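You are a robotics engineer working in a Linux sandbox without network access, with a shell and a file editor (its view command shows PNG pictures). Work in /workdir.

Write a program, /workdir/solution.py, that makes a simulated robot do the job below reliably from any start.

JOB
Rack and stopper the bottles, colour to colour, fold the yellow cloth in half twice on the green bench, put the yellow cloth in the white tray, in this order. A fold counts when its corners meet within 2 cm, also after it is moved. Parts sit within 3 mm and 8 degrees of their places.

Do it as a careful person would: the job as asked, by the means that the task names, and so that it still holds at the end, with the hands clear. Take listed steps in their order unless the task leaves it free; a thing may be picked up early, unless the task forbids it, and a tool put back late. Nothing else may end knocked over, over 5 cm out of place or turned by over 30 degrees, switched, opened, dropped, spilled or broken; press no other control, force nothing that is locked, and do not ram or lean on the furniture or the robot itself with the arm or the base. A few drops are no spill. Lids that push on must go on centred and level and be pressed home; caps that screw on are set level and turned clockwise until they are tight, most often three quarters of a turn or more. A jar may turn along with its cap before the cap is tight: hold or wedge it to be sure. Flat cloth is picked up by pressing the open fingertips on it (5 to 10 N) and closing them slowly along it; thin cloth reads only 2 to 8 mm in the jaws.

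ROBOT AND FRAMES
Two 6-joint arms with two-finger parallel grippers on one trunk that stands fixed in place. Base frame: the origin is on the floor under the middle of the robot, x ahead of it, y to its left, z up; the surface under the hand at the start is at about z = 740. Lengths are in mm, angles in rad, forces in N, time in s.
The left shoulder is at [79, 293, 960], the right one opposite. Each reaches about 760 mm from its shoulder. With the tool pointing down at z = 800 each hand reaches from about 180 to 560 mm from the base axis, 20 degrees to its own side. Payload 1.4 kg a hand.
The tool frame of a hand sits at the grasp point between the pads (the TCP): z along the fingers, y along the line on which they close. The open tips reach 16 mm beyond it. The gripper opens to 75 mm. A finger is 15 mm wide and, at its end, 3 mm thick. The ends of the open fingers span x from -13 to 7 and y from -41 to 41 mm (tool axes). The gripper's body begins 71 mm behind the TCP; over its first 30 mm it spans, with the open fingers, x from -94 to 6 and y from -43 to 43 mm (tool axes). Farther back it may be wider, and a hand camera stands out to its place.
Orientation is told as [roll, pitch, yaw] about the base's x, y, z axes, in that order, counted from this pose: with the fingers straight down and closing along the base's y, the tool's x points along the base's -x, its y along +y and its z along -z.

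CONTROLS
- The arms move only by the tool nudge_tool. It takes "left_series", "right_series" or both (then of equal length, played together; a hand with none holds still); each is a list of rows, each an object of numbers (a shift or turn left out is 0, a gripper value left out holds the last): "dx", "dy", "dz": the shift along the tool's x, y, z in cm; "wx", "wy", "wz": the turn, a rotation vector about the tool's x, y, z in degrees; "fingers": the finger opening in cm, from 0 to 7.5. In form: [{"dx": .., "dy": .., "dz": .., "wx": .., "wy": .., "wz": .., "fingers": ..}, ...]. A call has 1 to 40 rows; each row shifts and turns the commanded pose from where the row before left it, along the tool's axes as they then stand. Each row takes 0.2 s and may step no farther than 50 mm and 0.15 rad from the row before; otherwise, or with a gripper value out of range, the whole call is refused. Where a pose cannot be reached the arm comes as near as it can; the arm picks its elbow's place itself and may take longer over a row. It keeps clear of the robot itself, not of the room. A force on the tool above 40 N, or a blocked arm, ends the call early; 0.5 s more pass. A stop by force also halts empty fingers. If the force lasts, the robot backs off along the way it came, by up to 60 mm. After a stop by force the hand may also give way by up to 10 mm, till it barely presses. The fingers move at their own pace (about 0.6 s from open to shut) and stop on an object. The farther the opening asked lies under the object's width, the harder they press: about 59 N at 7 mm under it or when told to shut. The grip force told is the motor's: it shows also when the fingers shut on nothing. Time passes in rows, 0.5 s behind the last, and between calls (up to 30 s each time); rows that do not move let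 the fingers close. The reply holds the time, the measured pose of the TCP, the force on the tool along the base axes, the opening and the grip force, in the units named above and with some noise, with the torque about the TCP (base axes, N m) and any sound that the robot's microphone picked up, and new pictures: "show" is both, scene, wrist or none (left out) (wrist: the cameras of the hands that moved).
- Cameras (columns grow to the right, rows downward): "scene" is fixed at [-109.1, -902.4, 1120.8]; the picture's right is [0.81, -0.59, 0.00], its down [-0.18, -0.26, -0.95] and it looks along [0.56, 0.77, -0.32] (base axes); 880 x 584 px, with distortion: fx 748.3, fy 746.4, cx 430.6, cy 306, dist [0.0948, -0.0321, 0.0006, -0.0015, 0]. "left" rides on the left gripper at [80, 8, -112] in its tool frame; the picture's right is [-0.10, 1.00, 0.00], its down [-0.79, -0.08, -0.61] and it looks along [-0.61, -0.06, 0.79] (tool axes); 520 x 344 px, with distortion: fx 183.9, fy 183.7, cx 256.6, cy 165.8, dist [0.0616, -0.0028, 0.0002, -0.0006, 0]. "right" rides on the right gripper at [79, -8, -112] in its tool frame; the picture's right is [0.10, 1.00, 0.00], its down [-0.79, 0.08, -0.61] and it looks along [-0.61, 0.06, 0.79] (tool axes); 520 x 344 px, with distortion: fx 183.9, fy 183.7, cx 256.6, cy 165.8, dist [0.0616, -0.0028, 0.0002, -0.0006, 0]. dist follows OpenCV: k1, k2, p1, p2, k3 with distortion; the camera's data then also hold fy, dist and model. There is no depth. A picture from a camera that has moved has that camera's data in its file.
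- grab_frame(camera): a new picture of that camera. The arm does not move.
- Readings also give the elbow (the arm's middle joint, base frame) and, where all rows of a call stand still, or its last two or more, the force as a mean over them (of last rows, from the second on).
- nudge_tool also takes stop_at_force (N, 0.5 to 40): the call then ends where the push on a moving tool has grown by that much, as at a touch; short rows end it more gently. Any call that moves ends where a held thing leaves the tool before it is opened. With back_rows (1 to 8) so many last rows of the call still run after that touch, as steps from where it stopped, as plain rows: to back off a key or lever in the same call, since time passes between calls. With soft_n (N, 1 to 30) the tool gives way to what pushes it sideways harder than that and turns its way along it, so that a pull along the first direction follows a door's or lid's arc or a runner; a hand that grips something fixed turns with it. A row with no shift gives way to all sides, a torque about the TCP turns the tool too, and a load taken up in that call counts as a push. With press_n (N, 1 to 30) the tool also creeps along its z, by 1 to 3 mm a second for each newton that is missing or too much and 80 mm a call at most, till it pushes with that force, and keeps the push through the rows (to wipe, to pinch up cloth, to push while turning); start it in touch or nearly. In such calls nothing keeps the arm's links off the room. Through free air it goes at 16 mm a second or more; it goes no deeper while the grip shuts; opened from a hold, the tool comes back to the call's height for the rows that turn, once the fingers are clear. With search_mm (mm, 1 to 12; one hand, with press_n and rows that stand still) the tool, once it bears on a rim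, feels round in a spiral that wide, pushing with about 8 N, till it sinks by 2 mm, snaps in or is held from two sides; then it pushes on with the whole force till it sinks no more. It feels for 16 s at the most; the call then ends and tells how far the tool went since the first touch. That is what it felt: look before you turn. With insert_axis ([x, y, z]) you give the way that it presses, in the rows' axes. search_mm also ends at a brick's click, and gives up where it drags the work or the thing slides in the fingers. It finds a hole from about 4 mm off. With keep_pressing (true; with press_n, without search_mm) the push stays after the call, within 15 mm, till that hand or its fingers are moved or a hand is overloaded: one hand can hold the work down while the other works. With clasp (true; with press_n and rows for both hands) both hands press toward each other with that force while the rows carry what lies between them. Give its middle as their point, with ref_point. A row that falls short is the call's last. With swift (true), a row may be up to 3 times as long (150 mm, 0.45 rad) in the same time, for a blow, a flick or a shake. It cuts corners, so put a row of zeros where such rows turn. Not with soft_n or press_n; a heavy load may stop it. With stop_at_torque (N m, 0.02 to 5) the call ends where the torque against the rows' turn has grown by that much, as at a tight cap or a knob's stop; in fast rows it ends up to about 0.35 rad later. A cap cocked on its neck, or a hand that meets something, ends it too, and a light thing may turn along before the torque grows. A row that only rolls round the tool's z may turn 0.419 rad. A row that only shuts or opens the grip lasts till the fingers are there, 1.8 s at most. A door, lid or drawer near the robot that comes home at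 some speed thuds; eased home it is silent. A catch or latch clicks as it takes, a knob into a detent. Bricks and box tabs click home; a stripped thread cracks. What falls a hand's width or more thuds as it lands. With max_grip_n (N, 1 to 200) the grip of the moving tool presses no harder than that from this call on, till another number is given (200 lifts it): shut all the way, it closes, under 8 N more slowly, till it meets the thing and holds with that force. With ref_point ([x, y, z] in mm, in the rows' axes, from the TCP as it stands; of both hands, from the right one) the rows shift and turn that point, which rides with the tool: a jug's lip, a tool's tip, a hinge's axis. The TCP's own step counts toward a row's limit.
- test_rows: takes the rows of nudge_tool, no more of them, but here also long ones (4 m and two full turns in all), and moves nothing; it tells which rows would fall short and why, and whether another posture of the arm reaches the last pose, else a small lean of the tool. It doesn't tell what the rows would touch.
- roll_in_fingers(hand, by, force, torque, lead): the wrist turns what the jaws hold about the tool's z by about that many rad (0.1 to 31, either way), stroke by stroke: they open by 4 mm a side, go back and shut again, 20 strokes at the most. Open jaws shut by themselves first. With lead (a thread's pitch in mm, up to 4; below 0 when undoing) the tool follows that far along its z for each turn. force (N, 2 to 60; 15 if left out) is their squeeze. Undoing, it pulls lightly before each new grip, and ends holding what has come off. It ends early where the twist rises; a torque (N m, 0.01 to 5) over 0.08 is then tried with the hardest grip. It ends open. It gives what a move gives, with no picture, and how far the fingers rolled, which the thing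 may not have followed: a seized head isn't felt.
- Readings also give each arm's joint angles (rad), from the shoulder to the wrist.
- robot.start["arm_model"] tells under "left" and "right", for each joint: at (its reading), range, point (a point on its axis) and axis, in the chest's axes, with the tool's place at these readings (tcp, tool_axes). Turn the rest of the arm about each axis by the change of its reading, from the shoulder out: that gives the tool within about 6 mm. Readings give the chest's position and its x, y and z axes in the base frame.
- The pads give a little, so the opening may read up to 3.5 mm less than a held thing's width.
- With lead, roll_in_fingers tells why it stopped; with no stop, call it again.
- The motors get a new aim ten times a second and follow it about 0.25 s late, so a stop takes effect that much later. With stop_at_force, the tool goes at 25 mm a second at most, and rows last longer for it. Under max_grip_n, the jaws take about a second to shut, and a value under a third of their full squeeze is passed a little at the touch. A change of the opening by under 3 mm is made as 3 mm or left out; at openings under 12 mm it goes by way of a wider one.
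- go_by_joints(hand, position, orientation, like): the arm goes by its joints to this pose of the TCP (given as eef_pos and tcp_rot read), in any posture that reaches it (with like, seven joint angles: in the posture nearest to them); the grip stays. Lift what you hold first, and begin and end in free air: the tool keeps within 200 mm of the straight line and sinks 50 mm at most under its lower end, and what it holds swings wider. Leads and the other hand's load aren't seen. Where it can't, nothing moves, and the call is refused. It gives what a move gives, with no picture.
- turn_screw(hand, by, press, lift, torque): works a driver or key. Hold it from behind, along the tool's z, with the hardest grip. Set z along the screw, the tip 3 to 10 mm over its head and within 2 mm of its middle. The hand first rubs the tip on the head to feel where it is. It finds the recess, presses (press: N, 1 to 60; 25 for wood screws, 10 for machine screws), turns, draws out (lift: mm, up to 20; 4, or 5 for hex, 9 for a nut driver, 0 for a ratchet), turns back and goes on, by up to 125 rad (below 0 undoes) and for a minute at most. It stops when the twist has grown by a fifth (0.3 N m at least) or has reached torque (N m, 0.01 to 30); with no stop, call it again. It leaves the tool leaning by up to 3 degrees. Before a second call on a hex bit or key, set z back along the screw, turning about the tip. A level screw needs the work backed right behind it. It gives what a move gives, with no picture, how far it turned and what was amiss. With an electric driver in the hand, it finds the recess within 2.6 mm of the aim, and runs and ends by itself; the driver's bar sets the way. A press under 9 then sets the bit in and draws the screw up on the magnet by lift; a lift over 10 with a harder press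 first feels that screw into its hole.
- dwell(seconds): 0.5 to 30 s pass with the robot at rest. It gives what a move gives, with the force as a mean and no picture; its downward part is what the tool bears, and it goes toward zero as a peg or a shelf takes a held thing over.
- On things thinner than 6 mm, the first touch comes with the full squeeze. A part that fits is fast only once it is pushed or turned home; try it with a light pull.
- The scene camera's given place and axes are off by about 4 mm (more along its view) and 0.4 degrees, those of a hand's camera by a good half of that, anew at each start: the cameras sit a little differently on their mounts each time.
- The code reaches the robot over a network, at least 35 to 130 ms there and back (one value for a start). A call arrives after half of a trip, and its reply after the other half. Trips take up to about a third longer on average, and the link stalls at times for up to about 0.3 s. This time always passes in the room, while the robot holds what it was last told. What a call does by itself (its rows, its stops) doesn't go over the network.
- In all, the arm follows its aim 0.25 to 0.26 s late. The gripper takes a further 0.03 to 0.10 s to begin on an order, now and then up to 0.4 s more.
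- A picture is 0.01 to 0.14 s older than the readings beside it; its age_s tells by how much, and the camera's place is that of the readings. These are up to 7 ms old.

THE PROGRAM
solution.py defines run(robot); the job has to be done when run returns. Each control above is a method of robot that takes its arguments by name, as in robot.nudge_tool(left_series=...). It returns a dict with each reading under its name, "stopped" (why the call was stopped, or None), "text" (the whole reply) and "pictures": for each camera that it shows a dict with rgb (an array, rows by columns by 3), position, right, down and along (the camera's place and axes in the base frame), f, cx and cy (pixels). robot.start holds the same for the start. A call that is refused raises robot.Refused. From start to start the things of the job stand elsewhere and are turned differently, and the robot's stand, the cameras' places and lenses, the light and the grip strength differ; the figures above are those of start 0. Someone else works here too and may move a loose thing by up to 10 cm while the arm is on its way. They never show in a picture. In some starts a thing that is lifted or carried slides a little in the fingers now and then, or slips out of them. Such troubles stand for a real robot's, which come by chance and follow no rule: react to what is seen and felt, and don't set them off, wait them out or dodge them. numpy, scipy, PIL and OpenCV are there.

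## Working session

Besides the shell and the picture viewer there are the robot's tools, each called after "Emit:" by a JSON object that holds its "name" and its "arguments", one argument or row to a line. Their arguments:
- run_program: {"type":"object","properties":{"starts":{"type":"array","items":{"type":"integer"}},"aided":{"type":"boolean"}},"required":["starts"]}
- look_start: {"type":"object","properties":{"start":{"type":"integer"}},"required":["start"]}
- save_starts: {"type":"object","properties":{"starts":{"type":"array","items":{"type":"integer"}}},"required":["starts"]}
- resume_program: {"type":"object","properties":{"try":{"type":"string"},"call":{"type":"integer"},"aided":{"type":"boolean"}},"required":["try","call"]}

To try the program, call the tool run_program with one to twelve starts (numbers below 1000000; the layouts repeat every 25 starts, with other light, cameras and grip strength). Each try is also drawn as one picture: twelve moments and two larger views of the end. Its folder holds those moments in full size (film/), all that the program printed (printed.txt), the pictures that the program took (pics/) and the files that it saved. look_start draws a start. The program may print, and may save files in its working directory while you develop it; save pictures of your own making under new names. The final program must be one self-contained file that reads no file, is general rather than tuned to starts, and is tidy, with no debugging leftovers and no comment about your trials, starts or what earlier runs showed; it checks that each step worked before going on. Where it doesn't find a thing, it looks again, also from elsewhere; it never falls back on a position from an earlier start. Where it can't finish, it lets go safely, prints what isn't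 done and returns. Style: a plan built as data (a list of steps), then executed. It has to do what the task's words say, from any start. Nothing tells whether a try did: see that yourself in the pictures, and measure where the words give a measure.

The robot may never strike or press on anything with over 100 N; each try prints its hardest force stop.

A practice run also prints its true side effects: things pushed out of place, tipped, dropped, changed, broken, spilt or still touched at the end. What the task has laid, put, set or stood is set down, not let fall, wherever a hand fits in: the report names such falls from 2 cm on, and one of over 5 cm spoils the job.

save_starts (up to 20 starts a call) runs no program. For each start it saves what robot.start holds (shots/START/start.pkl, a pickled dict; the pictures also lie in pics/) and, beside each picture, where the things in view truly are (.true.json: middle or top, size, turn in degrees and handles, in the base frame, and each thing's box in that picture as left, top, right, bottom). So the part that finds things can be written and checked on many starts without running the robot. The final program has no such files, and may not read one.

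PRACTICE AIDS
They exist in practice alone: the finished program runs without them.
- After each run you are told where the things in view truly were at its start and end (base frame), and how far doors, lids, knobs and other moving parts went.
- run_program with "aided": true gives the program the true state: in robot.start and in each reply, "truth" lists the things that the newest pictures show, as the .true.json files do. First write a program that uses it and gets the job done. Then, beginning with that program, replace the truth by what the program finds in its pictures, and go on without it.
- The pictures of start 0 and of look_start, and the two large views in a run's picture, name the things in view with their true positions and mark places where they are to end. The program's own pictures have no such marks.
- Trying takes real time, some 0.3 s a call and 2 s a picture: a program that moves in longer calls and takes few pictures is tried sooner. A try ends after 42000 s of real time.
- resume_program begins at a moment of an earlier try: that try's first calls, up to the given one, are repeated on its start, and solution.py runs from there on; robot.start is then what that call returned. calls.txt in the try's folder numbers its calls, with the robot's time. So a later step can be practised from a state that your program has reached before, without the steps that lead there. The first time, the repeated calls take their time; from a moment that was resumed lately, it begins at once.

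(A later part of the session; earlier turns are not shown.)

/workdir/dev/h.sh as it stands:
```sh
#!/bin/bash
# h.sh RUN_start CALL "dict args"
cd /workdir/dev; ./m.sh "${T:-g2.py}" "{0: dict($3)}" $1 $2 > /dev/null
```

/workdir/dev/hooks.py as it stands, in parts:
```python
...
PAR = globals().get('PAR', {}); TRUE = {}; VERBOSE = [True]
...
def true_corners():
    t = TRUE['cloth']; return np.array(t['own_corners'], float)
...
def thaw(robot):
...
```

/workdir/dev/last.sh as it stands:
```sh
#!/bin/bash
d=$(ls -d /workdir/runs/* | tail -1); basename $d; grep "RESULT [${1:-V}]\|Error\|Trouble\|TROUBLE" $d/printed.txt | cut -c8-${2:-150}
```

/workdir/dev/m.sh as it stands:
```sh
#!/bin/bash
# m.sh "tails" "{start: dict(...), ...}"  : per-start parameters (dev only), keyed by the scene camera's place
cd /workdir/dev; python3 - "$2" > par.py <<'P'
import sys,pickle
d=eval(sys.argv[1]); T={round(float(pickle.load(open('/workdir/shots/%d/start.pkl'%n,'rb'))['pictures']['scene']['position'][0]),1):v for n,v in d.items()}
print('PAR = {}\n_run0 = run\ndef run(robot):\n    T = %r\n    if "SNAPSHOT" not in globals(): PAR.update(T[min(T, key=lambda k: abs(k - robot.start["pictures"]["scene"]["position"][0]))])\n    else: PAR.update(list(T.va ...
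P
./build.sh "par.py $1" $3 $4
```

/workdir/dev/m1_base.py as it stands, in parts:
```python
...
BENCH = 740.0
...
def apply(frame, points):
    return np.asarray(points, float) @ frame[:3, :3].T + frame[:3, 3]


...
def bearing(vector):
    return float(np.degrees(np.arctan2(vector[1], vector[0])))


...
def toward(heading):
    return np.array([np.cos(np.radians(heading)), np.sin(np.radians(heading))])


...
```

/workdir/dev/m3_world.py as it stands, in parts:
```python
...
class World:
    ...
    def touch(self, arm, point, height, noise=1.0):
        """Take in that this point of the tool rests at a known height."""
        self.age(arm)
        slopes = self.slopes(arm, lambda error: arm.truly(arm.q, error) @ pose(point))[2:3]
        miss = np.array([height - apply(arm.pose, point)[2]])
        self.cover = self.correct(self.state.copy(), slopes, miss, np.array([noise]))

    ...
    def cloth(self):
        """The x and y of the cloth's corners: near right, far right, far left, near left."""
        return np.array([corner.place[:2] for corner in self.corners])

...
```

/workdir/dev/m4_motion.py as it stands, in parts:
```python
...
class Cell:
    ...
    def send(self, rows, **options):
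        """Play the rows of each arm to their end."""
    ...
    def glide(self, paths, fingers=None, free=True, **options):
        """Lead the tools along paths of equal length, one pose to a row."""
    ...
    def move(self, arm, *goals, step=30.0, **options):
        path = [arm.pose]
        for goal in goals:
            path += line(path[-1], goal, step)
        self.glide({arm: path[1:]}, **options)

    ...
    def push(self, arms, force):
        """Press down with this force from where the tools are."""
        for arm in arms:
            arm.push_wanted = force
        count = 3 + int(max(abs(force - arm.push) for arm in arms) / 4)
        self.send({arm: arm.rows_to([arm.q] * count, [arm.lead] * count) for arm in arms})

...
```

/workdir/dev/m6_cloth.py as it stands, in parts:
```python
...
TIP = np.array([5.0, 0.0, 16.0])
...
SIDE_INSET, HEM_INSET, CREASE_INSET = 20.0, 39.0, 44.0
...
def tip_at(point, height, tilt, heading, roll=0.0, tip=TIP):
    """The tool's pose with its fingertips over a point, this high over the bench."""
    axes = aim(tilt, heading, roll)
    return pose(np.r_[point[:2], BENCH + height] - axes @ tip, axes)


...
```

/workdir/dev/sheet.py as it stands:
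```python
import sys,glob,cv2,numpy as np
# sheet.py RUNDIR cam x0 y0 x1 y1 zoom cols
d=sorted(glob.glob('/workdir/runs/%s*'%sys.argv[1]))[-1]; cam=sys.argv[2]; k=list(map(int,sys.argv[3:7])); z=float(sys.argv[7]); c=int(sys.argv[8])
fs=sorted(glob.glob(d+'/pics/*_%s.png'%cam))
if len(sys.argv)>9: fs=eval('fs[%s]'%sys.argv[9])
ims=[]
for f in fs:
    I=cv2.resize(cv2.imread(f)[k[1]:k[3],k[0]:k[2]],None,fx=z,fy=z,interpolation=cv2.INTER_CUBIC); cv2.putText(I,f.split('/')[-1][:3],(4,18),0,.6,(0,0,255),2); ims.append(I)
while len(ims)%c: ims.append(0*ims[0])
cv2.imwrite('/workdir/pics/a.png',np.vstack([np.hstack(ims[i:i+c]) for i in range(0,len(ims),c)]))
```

```bash
cd /workdir/dev; python3 w.py 111 | tr -d "'" | cut -c1-40; cat > sc.py <<'E'
import sys,glob,re,numpy as np
for r in sys.argv[1:]:
  for d in sorted(glob.glob('/workdir/runs/%s*'%r), key=lambda d:int(d.split('start')[1])):
    t=open(d+'/printed.txt').read(); i=t.find('===== put')
    if i<0: continue
    C=np.array(eval(re.findall(r'CLOTH (\[\[.*?\]\])',t[:i])[-1])); o=[]; last=C[:,:2]-C[3,:2]; n0=re.search(r'#(\d+)',t[i:])[1]
    for m in re.finditer(r'#(\d+) \S+ (\S+) R\[.*?\] t\d+ w(\S+).*\n(?:   CLOTH (\[\[.*?\]\]))?',t[i:]):
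        if m[4]:
            c=np.array(eval(m[4])); c=c[:,:2]-c[3,:2]; dd=c-last
            if np.abs(dd).max()>=5: o.append('%s+%d w%s %s'%(m[2][:5],int(m[1])-int(n0),m[3],str(dd[:3].tolist()).replace(' ','')[1:-1])); last=c
    print(d[-2:],'#%d'%(int(n0)-1),' | '.join(o))
E
python3 sc.py 111_start5[23679] 111_start61 089_start3[12] 089_start2[567]
```

```text
111/50 #86 3.9 [3.9, 3.9, 3.7] [[70,-150
111/51 #76 3.2 [3.2, 3.1, 3.1] [[79,-152
111/52 #68 4.3 [4.3, 4.3, 3.9] [[92,-163
111/53 #70 4.1 [4.1, 4.0, 3.8] [[71,-151
111/54 #78 3.0 [3.0, 3.0, 3.0] [[94,-165
111/55 #86 3.5 [3.5, 3.4, 3.4] [[88,-165
111/56 #72 3.2 [3.2, 3.2, 3.2] [[85,-164
111/57 #78 3.4 [3.4, 3.2, 3.4] [[87,-160
111/58 #76 3.1 [3.1, 3.1, 3.1] [[95,-168
111/59 #84 3.0 [3.0, 3.0, 3.0] [[82,-166
111/60 #84 3.1 [3.1, 2.7, 2.3] [[72,-149
111/61 #70 3.5 [3.5, 3.5, 3.5] [[99,13,-
52 #84 trace+11 w3.5 [9,0],[-13,2],[17,2] | trace+12 w3.5 [9,0],[9,0],[3,-9] | trace+14 w3.5 [-1,-10],[2,3],[-6,-6] | trace+15 w3.5 [-5,9],[-7,-4],[2,6]
53 #86 scoop+7 w6.4 [-1,1],[-1,2],[5,-10] | trace+11 w6.2 [5,1],[-7,3],[-2,2] | trace+13 w6.2 [2,0],[0,0],[2,5] | trace+14 w6.1 [-6,4],[-3,3],[-4,-2] | trace+15 w6.1 [-3,-5],[-1,-3],[1,-2]
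56 #88 scoop+7 w3.6 [1,0],[1,1],[6,-15] | trace+11 w3.4 [5,0],[-8,-18],[13,14] | trace+12 w3.4 [-1,0],[3,5],[-1,-1] | trace+13 w3.4 [4,-1],[-3,13],[1,-1] | trace+14 w3.4 [-3,3],[-7,10],[-8,-12] | trace+16 w3.4 [-4,1],[-6,-2],[3,2]
57 #93 scoop+7 w5.4 [0,2],[0,2],[6,-14] | trace+11 w3.2 [-1,3],[-15,-12],[6,12] | trace+13 w3.2 [1,-1],[-5,0],[1,-1] | trace+14 w3.2 [-1,4],[7,14],[-6,-5]
59 #100 scoop+7 w5.3 [0,-1],[0,0],[7,-18] | trace+11 w3.0 [0,7],[-8,0],[10,20] | trace+14 w3.0 [-3,2],[-2,10],[-9,-13] | trace+15 w2.8 [-3,-6],[-3,-8],[1,-5]
61 #86 trace+9 w6.6 [0,1],[0,0],[1,-8] | trace+11 w6.2 [-2,7],[-5,-2],[3,8] | trace+14 w6.2 [-3,2],[0,0],[-6,-5] | trace+15 w3.9 [-3,0],[0,6],[2,-1]
31 #80 trace+11 w3.4 [5,0],[-15,-1],[-1,16] | trace+12 w3.4 [0,1],[1,-1],[-3,5] | trace+13 w3.4 [1,-2],[3,0],[8,-4] | trace+14 w3.4 [-1,1],[10,6],[-2,-16]
32 #102 scoop+7 w6.6 [0,0],[0,0],[4,-6] | trace+11 w6.4 [7,5],[0,1],[6,-2] | trace+13 w6.4 [2,0],[-1,1],[5,3] | trace+14 w6.4 [-3,-2],[-1,-2],[-8,-9] | trace+15 w6.2 [-2,-5],[0,-6],[4,4] | trace+16 w6.2 [0,3],[2,5],[0,2]
25 #88 trace+11 w3.3 [11,7],[4,2],[10,-3] | trace+12 w3.3 [-1,-3],[-10,6],[-1,-3] | trace+15 w3.3 [-8,4],[-5,-1],[0,5] | trace+16 w3.3 [-2,1],[3,1],[-5,0]
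26 #92 trace+11 w3.3 [12,-3],[-8,-5],[6,16] | trace+12 w3.3 [2,6],[4,0],[-4,4] | trace+13 w3.3 [-1,-12],[-2,-7],[3,-4] | trace+14 w3.3 [-7,16],[-7,26],[-4,-13] | trace+15 w3.3 [1,1],[1,-9],[0,1] | trace+16 w3.3 [-1,0],[7,6],[-1,0]
27 #80 trace+11 w3.6 [2,1],[-7,-6],[0,11] | trace+14 w3.6 [-2,2],[0,9],[3,-10]
```

```bash
cd /workdir/dev; cat > g12.py <<'E'
def main(robot):
    cell = thaw(robot); world, arm = cell.world, cell.right
    near_right, far_right = world.cloth[:2]; heading = bearing(far_right - near_right)
    deep = PAR.get('deep', 11); foot = far_right - PAR.get('inset', CREASE_INSET) * toward(heading) + deep * toward(heading + 90)
    W, roll, tilt = PAR.get('open', 36), PAR.get('roll', 45), 15; b = deep + 16
    lower_tip = lambda width: TIP - [0, width / 2 + 3, 0]
    at = lambda back, height, width=W: tip_at(foot - back * toward(heading + 90), height, tilt, heading, roll, lower_tip(width))
    cell.move(arm, at(b, 50), fingers=W); c0 = true_corners()
    def note():
        cell.send({arm: [{}]}, show='wrist'); low = apply(arm.pose, lower_tip(arm.width))
        print('RESULT VAR w%.0f tip %.0f,%.0f' % (arm.width, (low[:2] - foot) @ toward(heading + 90), low[2] - BENCH), str((true_corners() - c0)[:, :2].round().astype(int).tolist()).replace(' ', ''), TRUE['cloth']['top_z'])
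    cell.move(arm, at(b, 8), step=10); cell.move(arm, at(b, 0), step=4, free=False)
    cell.push([arm], 3); cell.world.touch(arm, lower_tip(W), BENCH, 0.5); cell.push([arm], 0)
    cell.move(arm, at(b, 8), step=4); note()
    cell.move(arm, at(b - 7, 4), at(0, 2.7), step=4, free=False); note()
    for width in (28, 20, 13, 0):
        with suppress(Trouble): cell.glide({arm: [at(0, 4 - 2 * width / W, width)] * 3}, fingers=width, free=False)
        note()
E
T=g12.py ./h.sh 111_start59 100 ""
```

```text
(no output)
```

Emit:
{"name": "resume_program", "arguments": {
  "try": "111_start59",
  "call": 100,
  "aided": true
}}

```text
start 59: the program ran to its end; ended at 208 s after 17 calls; force stops 0; side effects: bottle cloth is still touched; picture: runs/112_start59/film.png
truly, at the start (base frame, mm): bottle rack middle [440.0, 310.0, 753.0], turned -90.0 degrees; red density bottle middle [639.0, 221.0, 783.0], turned -87.0 degrees; red stopper middle [565.0, 289.0, 765.0], turned -87.0 degrees; blue density bottle middle [631.0, 365.0, 783.0], turned -87.0 degrees; blue stopper middle [569.0, 217.0, 765.0], turned -87.0 degrees; black density bottle middle [635.0, 293.0, 783.0], turned -87.0 degrees; black stopper middle [561.0, 361.0, 765.0], turned -87.0 degrees; yellow cloth middle [514.0, -10.0, 741.0], its own corners [[367.0, -176.0, 741.0], [664.0, -179.0, 742.0], [662.0, 160.0, 741.0], [364.0, 156.0, 746.0]], 100% lying open; green bench top [520.0, -10.0, 740.0], turned -90.0 degrees; cloth tray top [510.0, -340.0, 744.0], turned -90.0 degrees
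truly, at the end (base frame, mm): bottle rack middle [440.0, 310.0, 753.0], turned -90.0 degrees; red density bottle middle [639.0, 221.0, 783.0], turned -87.0 degrees; red stopper middle [565.0, 289.0, 765.0], turned -87.0 degrees; blue density bottle middle [631.0, 365.0, 783.0], turned -87.0 degrees; blue stopper middle [569.0, 217.0, 765.0], turned -87.0 degrees; black density bottle middle [635.0, 293.0, 783.0], turned -87.0 degrees; black stopper middle [561.0, 361.0, 765.0], turned -87.0 degrees; yellow cloth middle [383.0, -82.0, 746.0], its own corners [[468.0, -25.0, 742.0], [475.0, -28.0, 741.0], [482.0, -41.0, 745.0], [474.0, -28.0, 743.0]], 26% lying open; green bench top [520.0, -10.0, 740.0], turned -90.0 degrees; cloth tray top [510.0, -340.0, 744.0], turned -90.0 degrees; white tray middle [510.0, -340.0, 752.0], turned -90.0 degrees; density bottle leaflet middle [805.0, -10.0, 873.0], turned -90.0 degrees
```

```bash
cd /workdir/dev; ./last.sh V; python3 sheet.py 112 right 195 60 335 200 3 3 -6:
```

```text
112_start59
VAR w36 tip -27,10 [[0,0],[0,0],[0,0],[0,0]] 762.0
VAR w36 tip -1,2 [[0,0],[0,0],[0,0],[0,0]] 768.0
VAR w28 tip -1,2 [[0,1],[0,1],[0,1],[0,1]] 770.0
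VAR w18 tip 1,4 [[0,2],[0,2],[0,2],[0,2]] 767.0
VAR w12 tip 1,5 [[1,2],[1,3],[3,-3],[0,3]] 769.0
VAR w4 tip 1,7 [[0,2],[1,3],[6,-12],[0,3]] 769.0
```

View /workdir/pics/a.png

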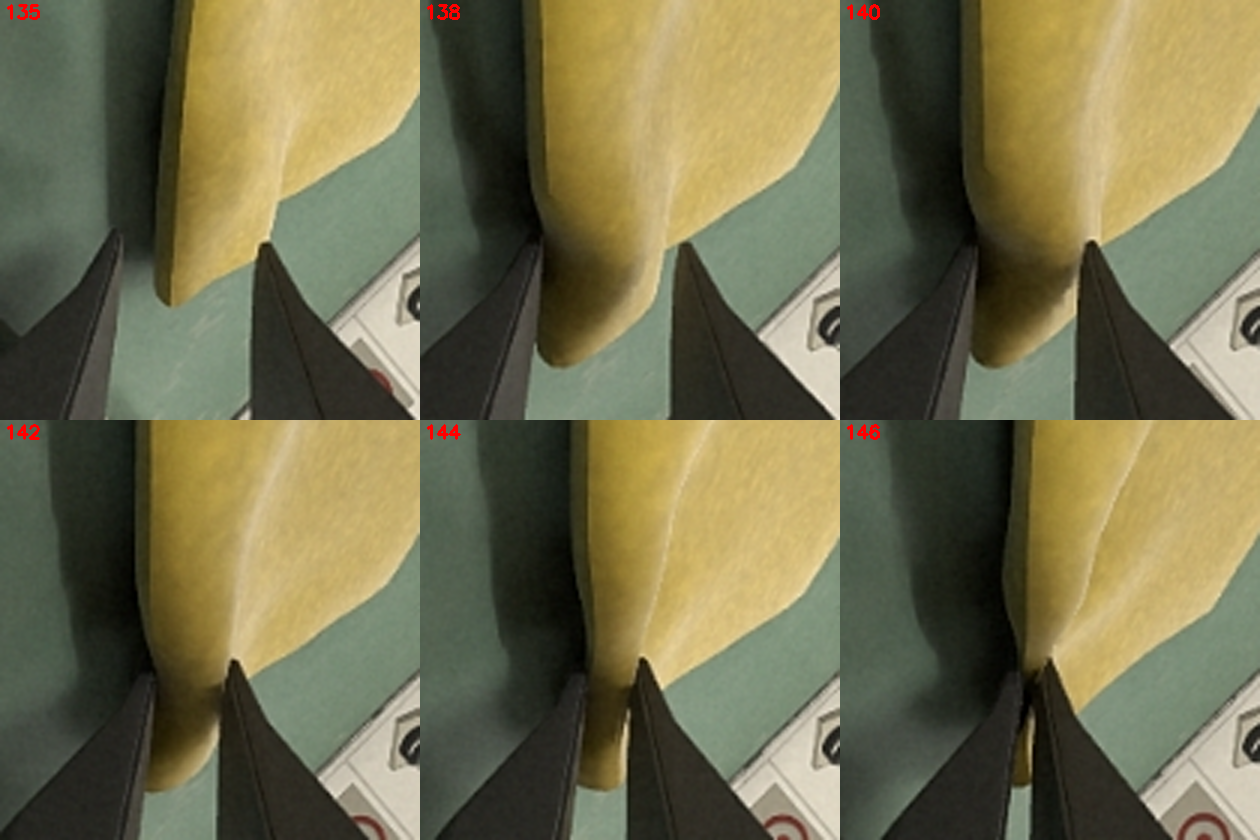

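```bash
cd /workdir/dev; ls; wc -l m*.py; cat m6_cloth.py
```

```text
build.sh
c.sh
c1.py
c2.py
c3.py
c4.py
cal1.py
cal2.py
cal3.py
cal4.py
cal5.py
cal6.py
dbg.py
e1.py
e10.py
e11.py
e12.py
e13.py
e14.py
e2.py
e3.py
e4.py
e5.py
e5b.py
e6.py
e6b.py
e7.py
e8.py
e9.py
ed.py
f1.py
f2.py
g.sh
g1.py
g10.py
g11.py
g12.py
g2.py
g3.py
g4.py
g5.py
g6.py
g7.py
g8.py
g9.py
h.sh
hooks.py
kin0.py
l2.sh
last.sh
log0.py
m.sh
m1_base.py
m2_vision.py
m3_world.py
m4_motion.py
m5_bottles.py
m6_cloth.py
m7_plan.py
old
p.sh
par.py
plot.py
poses5.pkl
pre.py
qc5.pkl
r.sh
raw.py
s.sh
sc.py
sh.py
sheet.py
t_a.py
t_b.py
t_c.py
t_f.py
t_f2.py
t_ik.py
t_j.py
t_k.py
t_l.py
t_m.py
t_p.py
t_q.py
t_r.py
t_reach.py
t_s.py
t_w.py
t_x.py
two.py
v.py
v.sh
v3.py
v3.sh
v4.py
vis0.py
w.py
way.py
x_cloth.py
  239 m1_base.py
  309 m2_vision.py
  349 m3_world.py
  117 m4_motion.py
  293 m5_bottles.py
  333 m6_cloth.py
   77 m7_plan.py
 1717 total


# ---------------------------------------------------------------- the cloth

TIP = np.array([5.0, 0.0, 16.0])
SINGLE_PINCH, DOUBLE_PINCH, SCOOP_OPENING = 42.0, (56.0, 39.0, 27.0), 36.0
TWO_LAYERS = 2.6
SIDE_INSET, HEM_INSET, CREASE_INSET = 20.0, 39.0, 44.0
PINCH_TILT, HANG_TILT, HANG_YAW, HANG_ROLL = 10, 25, 13, 12
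EVERYTHING = ("ring", "bottle", "stopper", "tray", "corner")


def tip_at(point, height, tilt, heading, roll=0.0, tip=TIP):
    """The tool's pose with its fingertips over a point, this high over the bench."""
    axes = aim(tilt, heading, roll)
    return pose(np.r_[point[:2], BENCH + height] - axes @ tip, axes)


def tip_of(arm):
    return apply(arm.pose, TIP)


def least_tilt(arm, poses_for):
    """The steepest lean of the fingers at which the arm reaches all the poses."""
    for tilt in range(10, 45, 5):
        if all(arm.room(goal) > 14 for goal in poses_for(tilt)):
            return tilt
    raise Trouble(f"the cloth is out of the {arm.side} arm's reach")


def cloth_size(world):
    """The cloth's depth away from the robot and its width."""
    near_right, far_right, far_left, near_left = world.cloth
    return np.linalg.norm([far_right + far_left - near_right - near_left,
                           near_left + far_left - near_right - far_right], axis=1) / 2


def cloth_heading(world):
    near_right, far_right, far_left, near_left = world.cloth
    return bearing(near_left + far_left - near_right - far_right) - 90


def find_tray(cell):
    """Find the white tray and look at it from several sides, which also tells how the right arm is off."""
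    arm, tray = cell.right, cell.world["white tray"]
    cell.rise(arm, BENCH + 170)
    for y in (-380, -260, -480, -140):
        cell.move(arm, pose([400, y, BENCH + 210], aim(12, 0)), fingers=75)
        cell.look(arm, EVERYTHING)
        if tray.seen:
            break
    else:
        raise Trouble("cannot find the white tray")
    for back, left, height, tilt, heading in ((110, -50, 150, 5, 40), (50, 70, 170, 20, -40), (120, 100, 190, 15, 15)):
        goal = pose(tray.foot + [-back, left, height], aim(tilt, heading))
        if arm.room(goal) > 8:
            cell.move(arm, goal)
            cell.look(arm, EVERYTHING)


def find_cloth(cell, arm, looks=1, corners=4):
    """Look at the cloth from one place after another until so many corners, the right ones first, were seen."""
    world, wanted = cell.world, cell.world.corners[:corners]
    for corner in world.corners:
        corner.sightings = 0
    cell.rise(arm, BENCH + 170)
    for ahead, aside in ((20, 0.3), (-10, 0), (50, 0.15), (-40, 0.45), (80, 0), (20, -0.15), (-70, 0.2), (20, 0.6)):
        x, y = world.cloth_edge
        spot = np.array([max(x + ahead, 255), y + aside * (arm.base[1] - y), BENCH + 190])
        goal = pose(spot, aim(20, 0, -np.clip((arm.base[1] - spot[1]) / 25, -15, 15)))
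        if arm.room(goal) > 8:
            cell.move(arm, goal, fingers=12)
            rim = cell.look(arm, EVERYTHING).cloth_rim()[0]
            if len(rim):
                world.cloth_rim = rim[:, :2]
                world.cloth_edge = rim[:, 0].min(), (rim[:, 1].min() + rim[:, 1].max()) / 2
            if all(corner.sightings >= looks for corner in wanted):
                return
    if not all(corner.sightings for corner in wanted):
        raise Trouble("cannot find the corners of the cloth")


def find_cloth_and_tray(cell):
    world = cell.world
    world.forget_cloth()
    world.cloth_edge = world.cloth_edge or tuple(world["blue ring"].foot[:2] - [70, 320])
    cell.park(cell.right)
    find_cloth(cell, cell.left)
    cell.park(cell.left)
    find_tray(cell)
    cell.park(cell.right)


def cloth_is(world, shares, tolerance):
    """Whether the cloth's depth and width are these shares of what they were when it lay open."""
    return np.all(np.abs(cloth_size(world) - world.flat_size * shares) < tolerance)


def check_flat(cell):
    """The cloth must lie open, as a rectangle."""
    world = cell.world
    if not (world.cloth_known and world["white tray"].known):
        raise Trouble("the cloth or the tray was not found")
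    near_right, far_right, far_left, near_left = world.cloth
    world.flat_size = cloth_size(world)
    if np.linalg.norm(near_right + far_left - far_right - near_left) > 25 or world.flat_size.min() < 150:
        raise Trouble("the cloth does not lie open")


def check_halved(cell):
    find_cloth(cell, cell.right)
    if not cloth_is(cell.world, (0.5, 1), (14, 25)):
        raise Trouble("the cloth does not lie folded in half")


def check_quartered(cell):
    """The cloth must reach as far along the second crease, and away from it, as a quarter does."""
    world = cell.world
    find_cloth(cell, cell.right, looks=2, corners=2)
    heading = bearing(world.cloth[1] - world.cloth[0])
    size = np.array([np.linalg.norm(world.cloth[1] - world.cloth[0]),
                     np.percentile((world.cloth_rim - world.cloth[0]) @ toward(heading + 90), 85)])
    if np.any(np.abs(size - world.flat_size / 2) > 35):
        raise Trouble("the cloth does not lie folded in four")


def check_in_tray(cell):
    """All that is seen of the cloth must lie within the tray's rim."""
    arm, tray = cell.right, cell.world["white tray"]
    cell.rise(arm, BENCH + 170)
    spot = tray.foot + [-90, 20, 190]
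    cell.move(arm, pose(spot, aim(15, 0)), fingers=12)
    rim = cell.look(arm, ["tray"]).cloth_rim(BENCH + TRAY_FLOOR + 5)[0]
    inside = np.all(np.abs(apply(inverse(tray.frame), rim)[:, :2]) < TRAY_HALF, axis=1)
    if len(rim) < 100 or inside.mean() < 0.98:
        raise Trouble("the cloth does not lie within the tray")


def press_on(cell, spots, tilts, opening, force):
    """Set the open fingertips on the cloth and press; spots() tells each hand's point and heading."""
    world, arms = cell.world, list(tilts)
    drift = {arm: np.zeros(2) for arm in arms}

    def goals(height, roll=0):
        return {arm: tip_at(point - drift[arm], height, tilts[arm], heading, -roll * np.sin(np.radians(heading)))
                for arm, (point, heading) in spots().items() if arm in arms}

    for height, roll in ((130, 15), (70, 5), (30, 0)):
        cell.move_both(goals(height, roll), fingers=opening)
        cell.look_both(arms, EVERYTHING)
        if not world.cloth_known:
            raise Trouble("the cloth has moved")
    for attempt in range(8):
        cell.move_both(goals(10), step=10)
        cell.move_both(goals(1), step=4, free=False)
        cell.push(arms, force)
        for arm in arms:
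            world.touch(arm, TIP, BENCH + 1.5, 1.5)
        cell.look_both(arms, ["corner"])
        misses = {arm: tip_of(arm)[:2] - point for arm, (point, _) in spots().items()}
        arms = [arm for arm in arms if abs(misses[arm] @ arm.pose[:2, 1]) > 1.8 + 0.2 * attempt
                or np.linalg.norm(misses[arm]) > 7]
        if not arms:
            return cell.push(list(tilts), force)
        for arm in arms:
            drift[arm] += 0.6 * misses[arm]
        cell.push(arms, 0)
        cell.move_both({arm: shifted(arm.pose, UP * 25) for arm in arms}, step=10)
    raise Trouble("cannot set the fingers on the middle of the cloth")


def shut_on_cloth(cell, arms):
    """Shut the fingers; they must end with cloth between them."""
    for _ in range(3):
        with suppress(Trouble):
            cell.grip(arms, 0, rows=3, max_grip_n=200)
            break
    if not all(1.2 < arm.width < 9 for arm in arms):
        raise Trouble("the fingers did not get hold of the cloth")


def expect_cloth(cell, shares, tolerance):
    """Look for the cloth if it was handled since; it must lie as the step needs it."""
    if not cell.world.cloth_known:
        find_cloth(cell, cell.right)
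    if not cloth_is(cell.world, shares, tolerance):
        raise Trouble("the cloth lies rumpled")


def fold_lengthwise(cell):
    """With both hands, lift the cloth by its middle line and lay it down with the crease toward the robot."""
    world, left, right = cell.world, cell.left, cell.right

    def spots():
        near_right, far_right, far_left, near_left = world.cloth
        heading = cloth_heading(world)
        inward = SIDE_INSET * toward(heading + 90)
        return {left: ((near_left + far_left) / 2 - inward, heading - 90),
                right: ((near_right + far_right) / 2 + inward, heading + 90)}

    def course(arm, point, heading, tilt):
        side = 1 if arm is left else -1
        y = world.cloth[:, 1].mean() + side * span / 2
        return [tip_at(point, 30, tilt, heading), tip_at(point, 100, tilt, heading, 12 * side)] + [
            tip_at((x, y), height, tilt, -90 * side, roll * side) for x, height, roll in
            ((505, 160, 20), (505, 160, 20), (490, 132, 20), (440, 122, 20), (380, 90, 15), (290, 10, 0))]

    expect_cloth(cell, (1, 1), (45, 25))
    cell.park(left, right)
    span = cloth_size(world)[1] - 2 * SIDE_INSET
    tilts = {arm: least_tilt(arm, lambda tilt: course(arm, *spot, tilt)) for arm, spot in spots().items()}
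    press_on(cell, spots, tilts, SINGLE_PINCH, 6)
    headings = {arm: heading for arm, (_, heading) in spots().items()}
    span = np.linalg.norm(tip_of(left) - tip_of(right))
    courses = {arm: course(arm, tip_of(arm), headings[arm], tilts[arm]) for arm in tilts}
    world.forget_cloth()
    shut_on_cloth(cell, tilts)
    cell.push(tilts, 0)
    for station in zip(*courses.values()):
        cell.trace([dict(zip(courses, station))])
    cell.grip(tilts, 24)
    world.forget_cloth((5, 3, 3, 5))
    world.cloth_edge = tuple((tip_of(left) + tip_of(right))[:2] / 2)
    cell.move_both({arm: shifted(arm.pose, UP * 100) for arm in tilts}, step=12)
    cell.look_both(tilts, ["corner"])
    cell.park(left, right)


def fold_across(cell):
    """With the right hand, lift the doubled cloth by its middle and lay it down with the crease to the right."""
    world, arm = cell.world, cell.right

    def spots():
        heading = cloth_heading(world)
        return {arm: (world.cloth[1:3].mean(0) - HEM_INSET * toward(heading), heading)}

    cell.move(cell.left, pose([230, 480, BENCH + 200], aim(10, 30)))
    expect_cloth(cell, (0.5, 1), (20, 60))
    press_on(cell, spots, {arm: PINCH_TILT}, DOUBLE_PINCH[0], 7)
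    raise_ridge(cell, arm)
    lay_across(cell, arm)


def raise_ridge(cell, arm):
    """Draw both layers up into a low ridge from a wide opening, then press again close beside it."""
    pressed = arm.pose
    with suppress(Trouble):
        cell.grip([arm], DOUBLE_PINCH[1], rows=1, max_grip_n=200)
    cell.push([arm], 0)
    cell.move(arm, shifted(pressed, UP * 7), step=4, free=False)
    cell.grip([arm], DOUBLE_PINCH[2], rows=1)
    cell.move(arm, pressed, step=4, free=False)
    cell.push([arm], 7)


def lay_across(cell, arm):
    world, heading = cell.world, cloth_heading(cell.world)
    world.forget_cloth((5, 3, 3, 5))
    shut_on_cloth(cell, [arm])
    if arm.width < TWO_LAYERS:
        with suppress(Trouble):
            cell.grip([arm], SINGLE_PINCH)
        raise Trouble("the fingers got hold of the upper layer only")
    cell.push([arm], 0)
    point = tip_of(arm)[:2]

    def hanging(left, height):
        """The hand leans as the cloth wants to hang, so that no pleat forms, and rolls no more than it must."""
        poses = [tip_at(point + [0, left], height, HANG_TILT, HANG_YAW, roll) for roll in range(HANG_ROLL, 45, 3)]
        return next((goal for goal in poses if arm.room(goal) > 15), poses[-1])

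    lift = [tip_at(point, 30, PINCH_TILT, heading), tip_at(point + [0, 20], 120, HANG_TILT, heading, 10),
            hanging(70, 198), hanging(160, 198), hanging(155, 188)]
    # The hanging ends skim the bench until they all trail; only then does the hand come down.
    lay = [hanging(90, 166), hanging(-45, 118), tip_at(point - [0, 140], 12, PINCH_TILT, 4, 32)]
    for stations in (lift, lay):
        cell.trace([{arm: station} for station in stations], step=9)
    cell.grip([arm], 24)
    world.forget_cloth((12, 9, 5, 7))
    world.cloth_edge = tuple(tip_of(arm)[:2] + [-75, 80])
    cell.rise(arm, BENCH + 125, step=12)


def scoop(cell, arm, foot, heading):
    """Slide the lower finger under the raised crease and shut the upper one on it."""
    def lower_tip(width):
        return TIP - [0, width / 2 + 3, 0]

    def at(back, height, width=SCOOP_OPENING):
        return tip_at(foot - back * toward(heading + 90), height, 15, heading, 45, lower_tip(width))

    cell.move(arm, at(27, 50), fingers=SCOOP_OPENING)
    cell.move(arm, at(27, 8), step=10)
    cell.move(arm, at(27, 0), step=4, free=False)
    cell.push([arm], 3)
    cell.world.touch(arm, lower_tip(SCOOP_OPENING), BENCH, 0.5)
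    cell.push([arm], 0)
    cell.move(arm, at(27, 8), step=4)
    cell.move(arm, at(20, 4), at(0, 2.7), step=4, free=False)
    widths = [*np.linspace(SCOOP_OPENING, 12, 8)[1:], 6, 0]
    postures, leads = arm.plan([at(0, 4 - 2 * width / SCOOP_OPENING, width) for width in widths for _ in range(2)])
    rows, arm.lead = arm.rows_to(postures, leads), leads[-1]
    for row, width in zip(rows[::2], widths):
        row["fingers"] = width / 10
    cell.world.forget_cloth((12, 9, 5, 7))
    with suppress(Trouble):
        cell.send({arm: rows}, max_grip_n=200)
    shut_on_cloth(cell, [arm])


def lay_in_tray(cell):
    """Take the folded cloth by its crease and draw it over the rim into the tray."""
    world, arm, tray = cell.world, cell.right, cell.world["white tray"]
    if not all(corner.known for corner in world.corners[:2]):
        check_quartered(cell)
    near_right, far_right = world.cloth[:2]
    heading = bearing(far_right - near_right)
    foot = far_right - CREASE_INSET * toward(heading) + 11 * toward(heading + 90)
    along = (np.degrees(tray.place[3]) + 45) % 90 - 45
    middle = tray.foot[:2] + (60 - CREASE_INSET) * toward(along)

    def course(tilt):
        return [tip_at(foot, 40, tilt, heading, 40), tip_at(foot + [0, 50], 120, tilt, heading, 30)] + [
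            tip_at(middle + y * toward(along + 90) - x * toward(along), height, tilt, along, roll) for x, y, height, roll in
            ((80, 240, 178, 25), (0, 215, 178, 25), (0, 190, 165, 25), (0, 100, 145, 20), (0, 20, 95, 15), (0, -75, 20, 15))]

    tilt = least_tilt(arm, course)
    scoop(cell, arm, foot, heading)
    for station in course(tilt):
        cell.trace([{arm: station}], step=10)
    cell.grip([arm], 26)
    world.forget_cloth((13, 13, 8, 8))
    cell.rise(arm, BENCH + 100, step=12)
```

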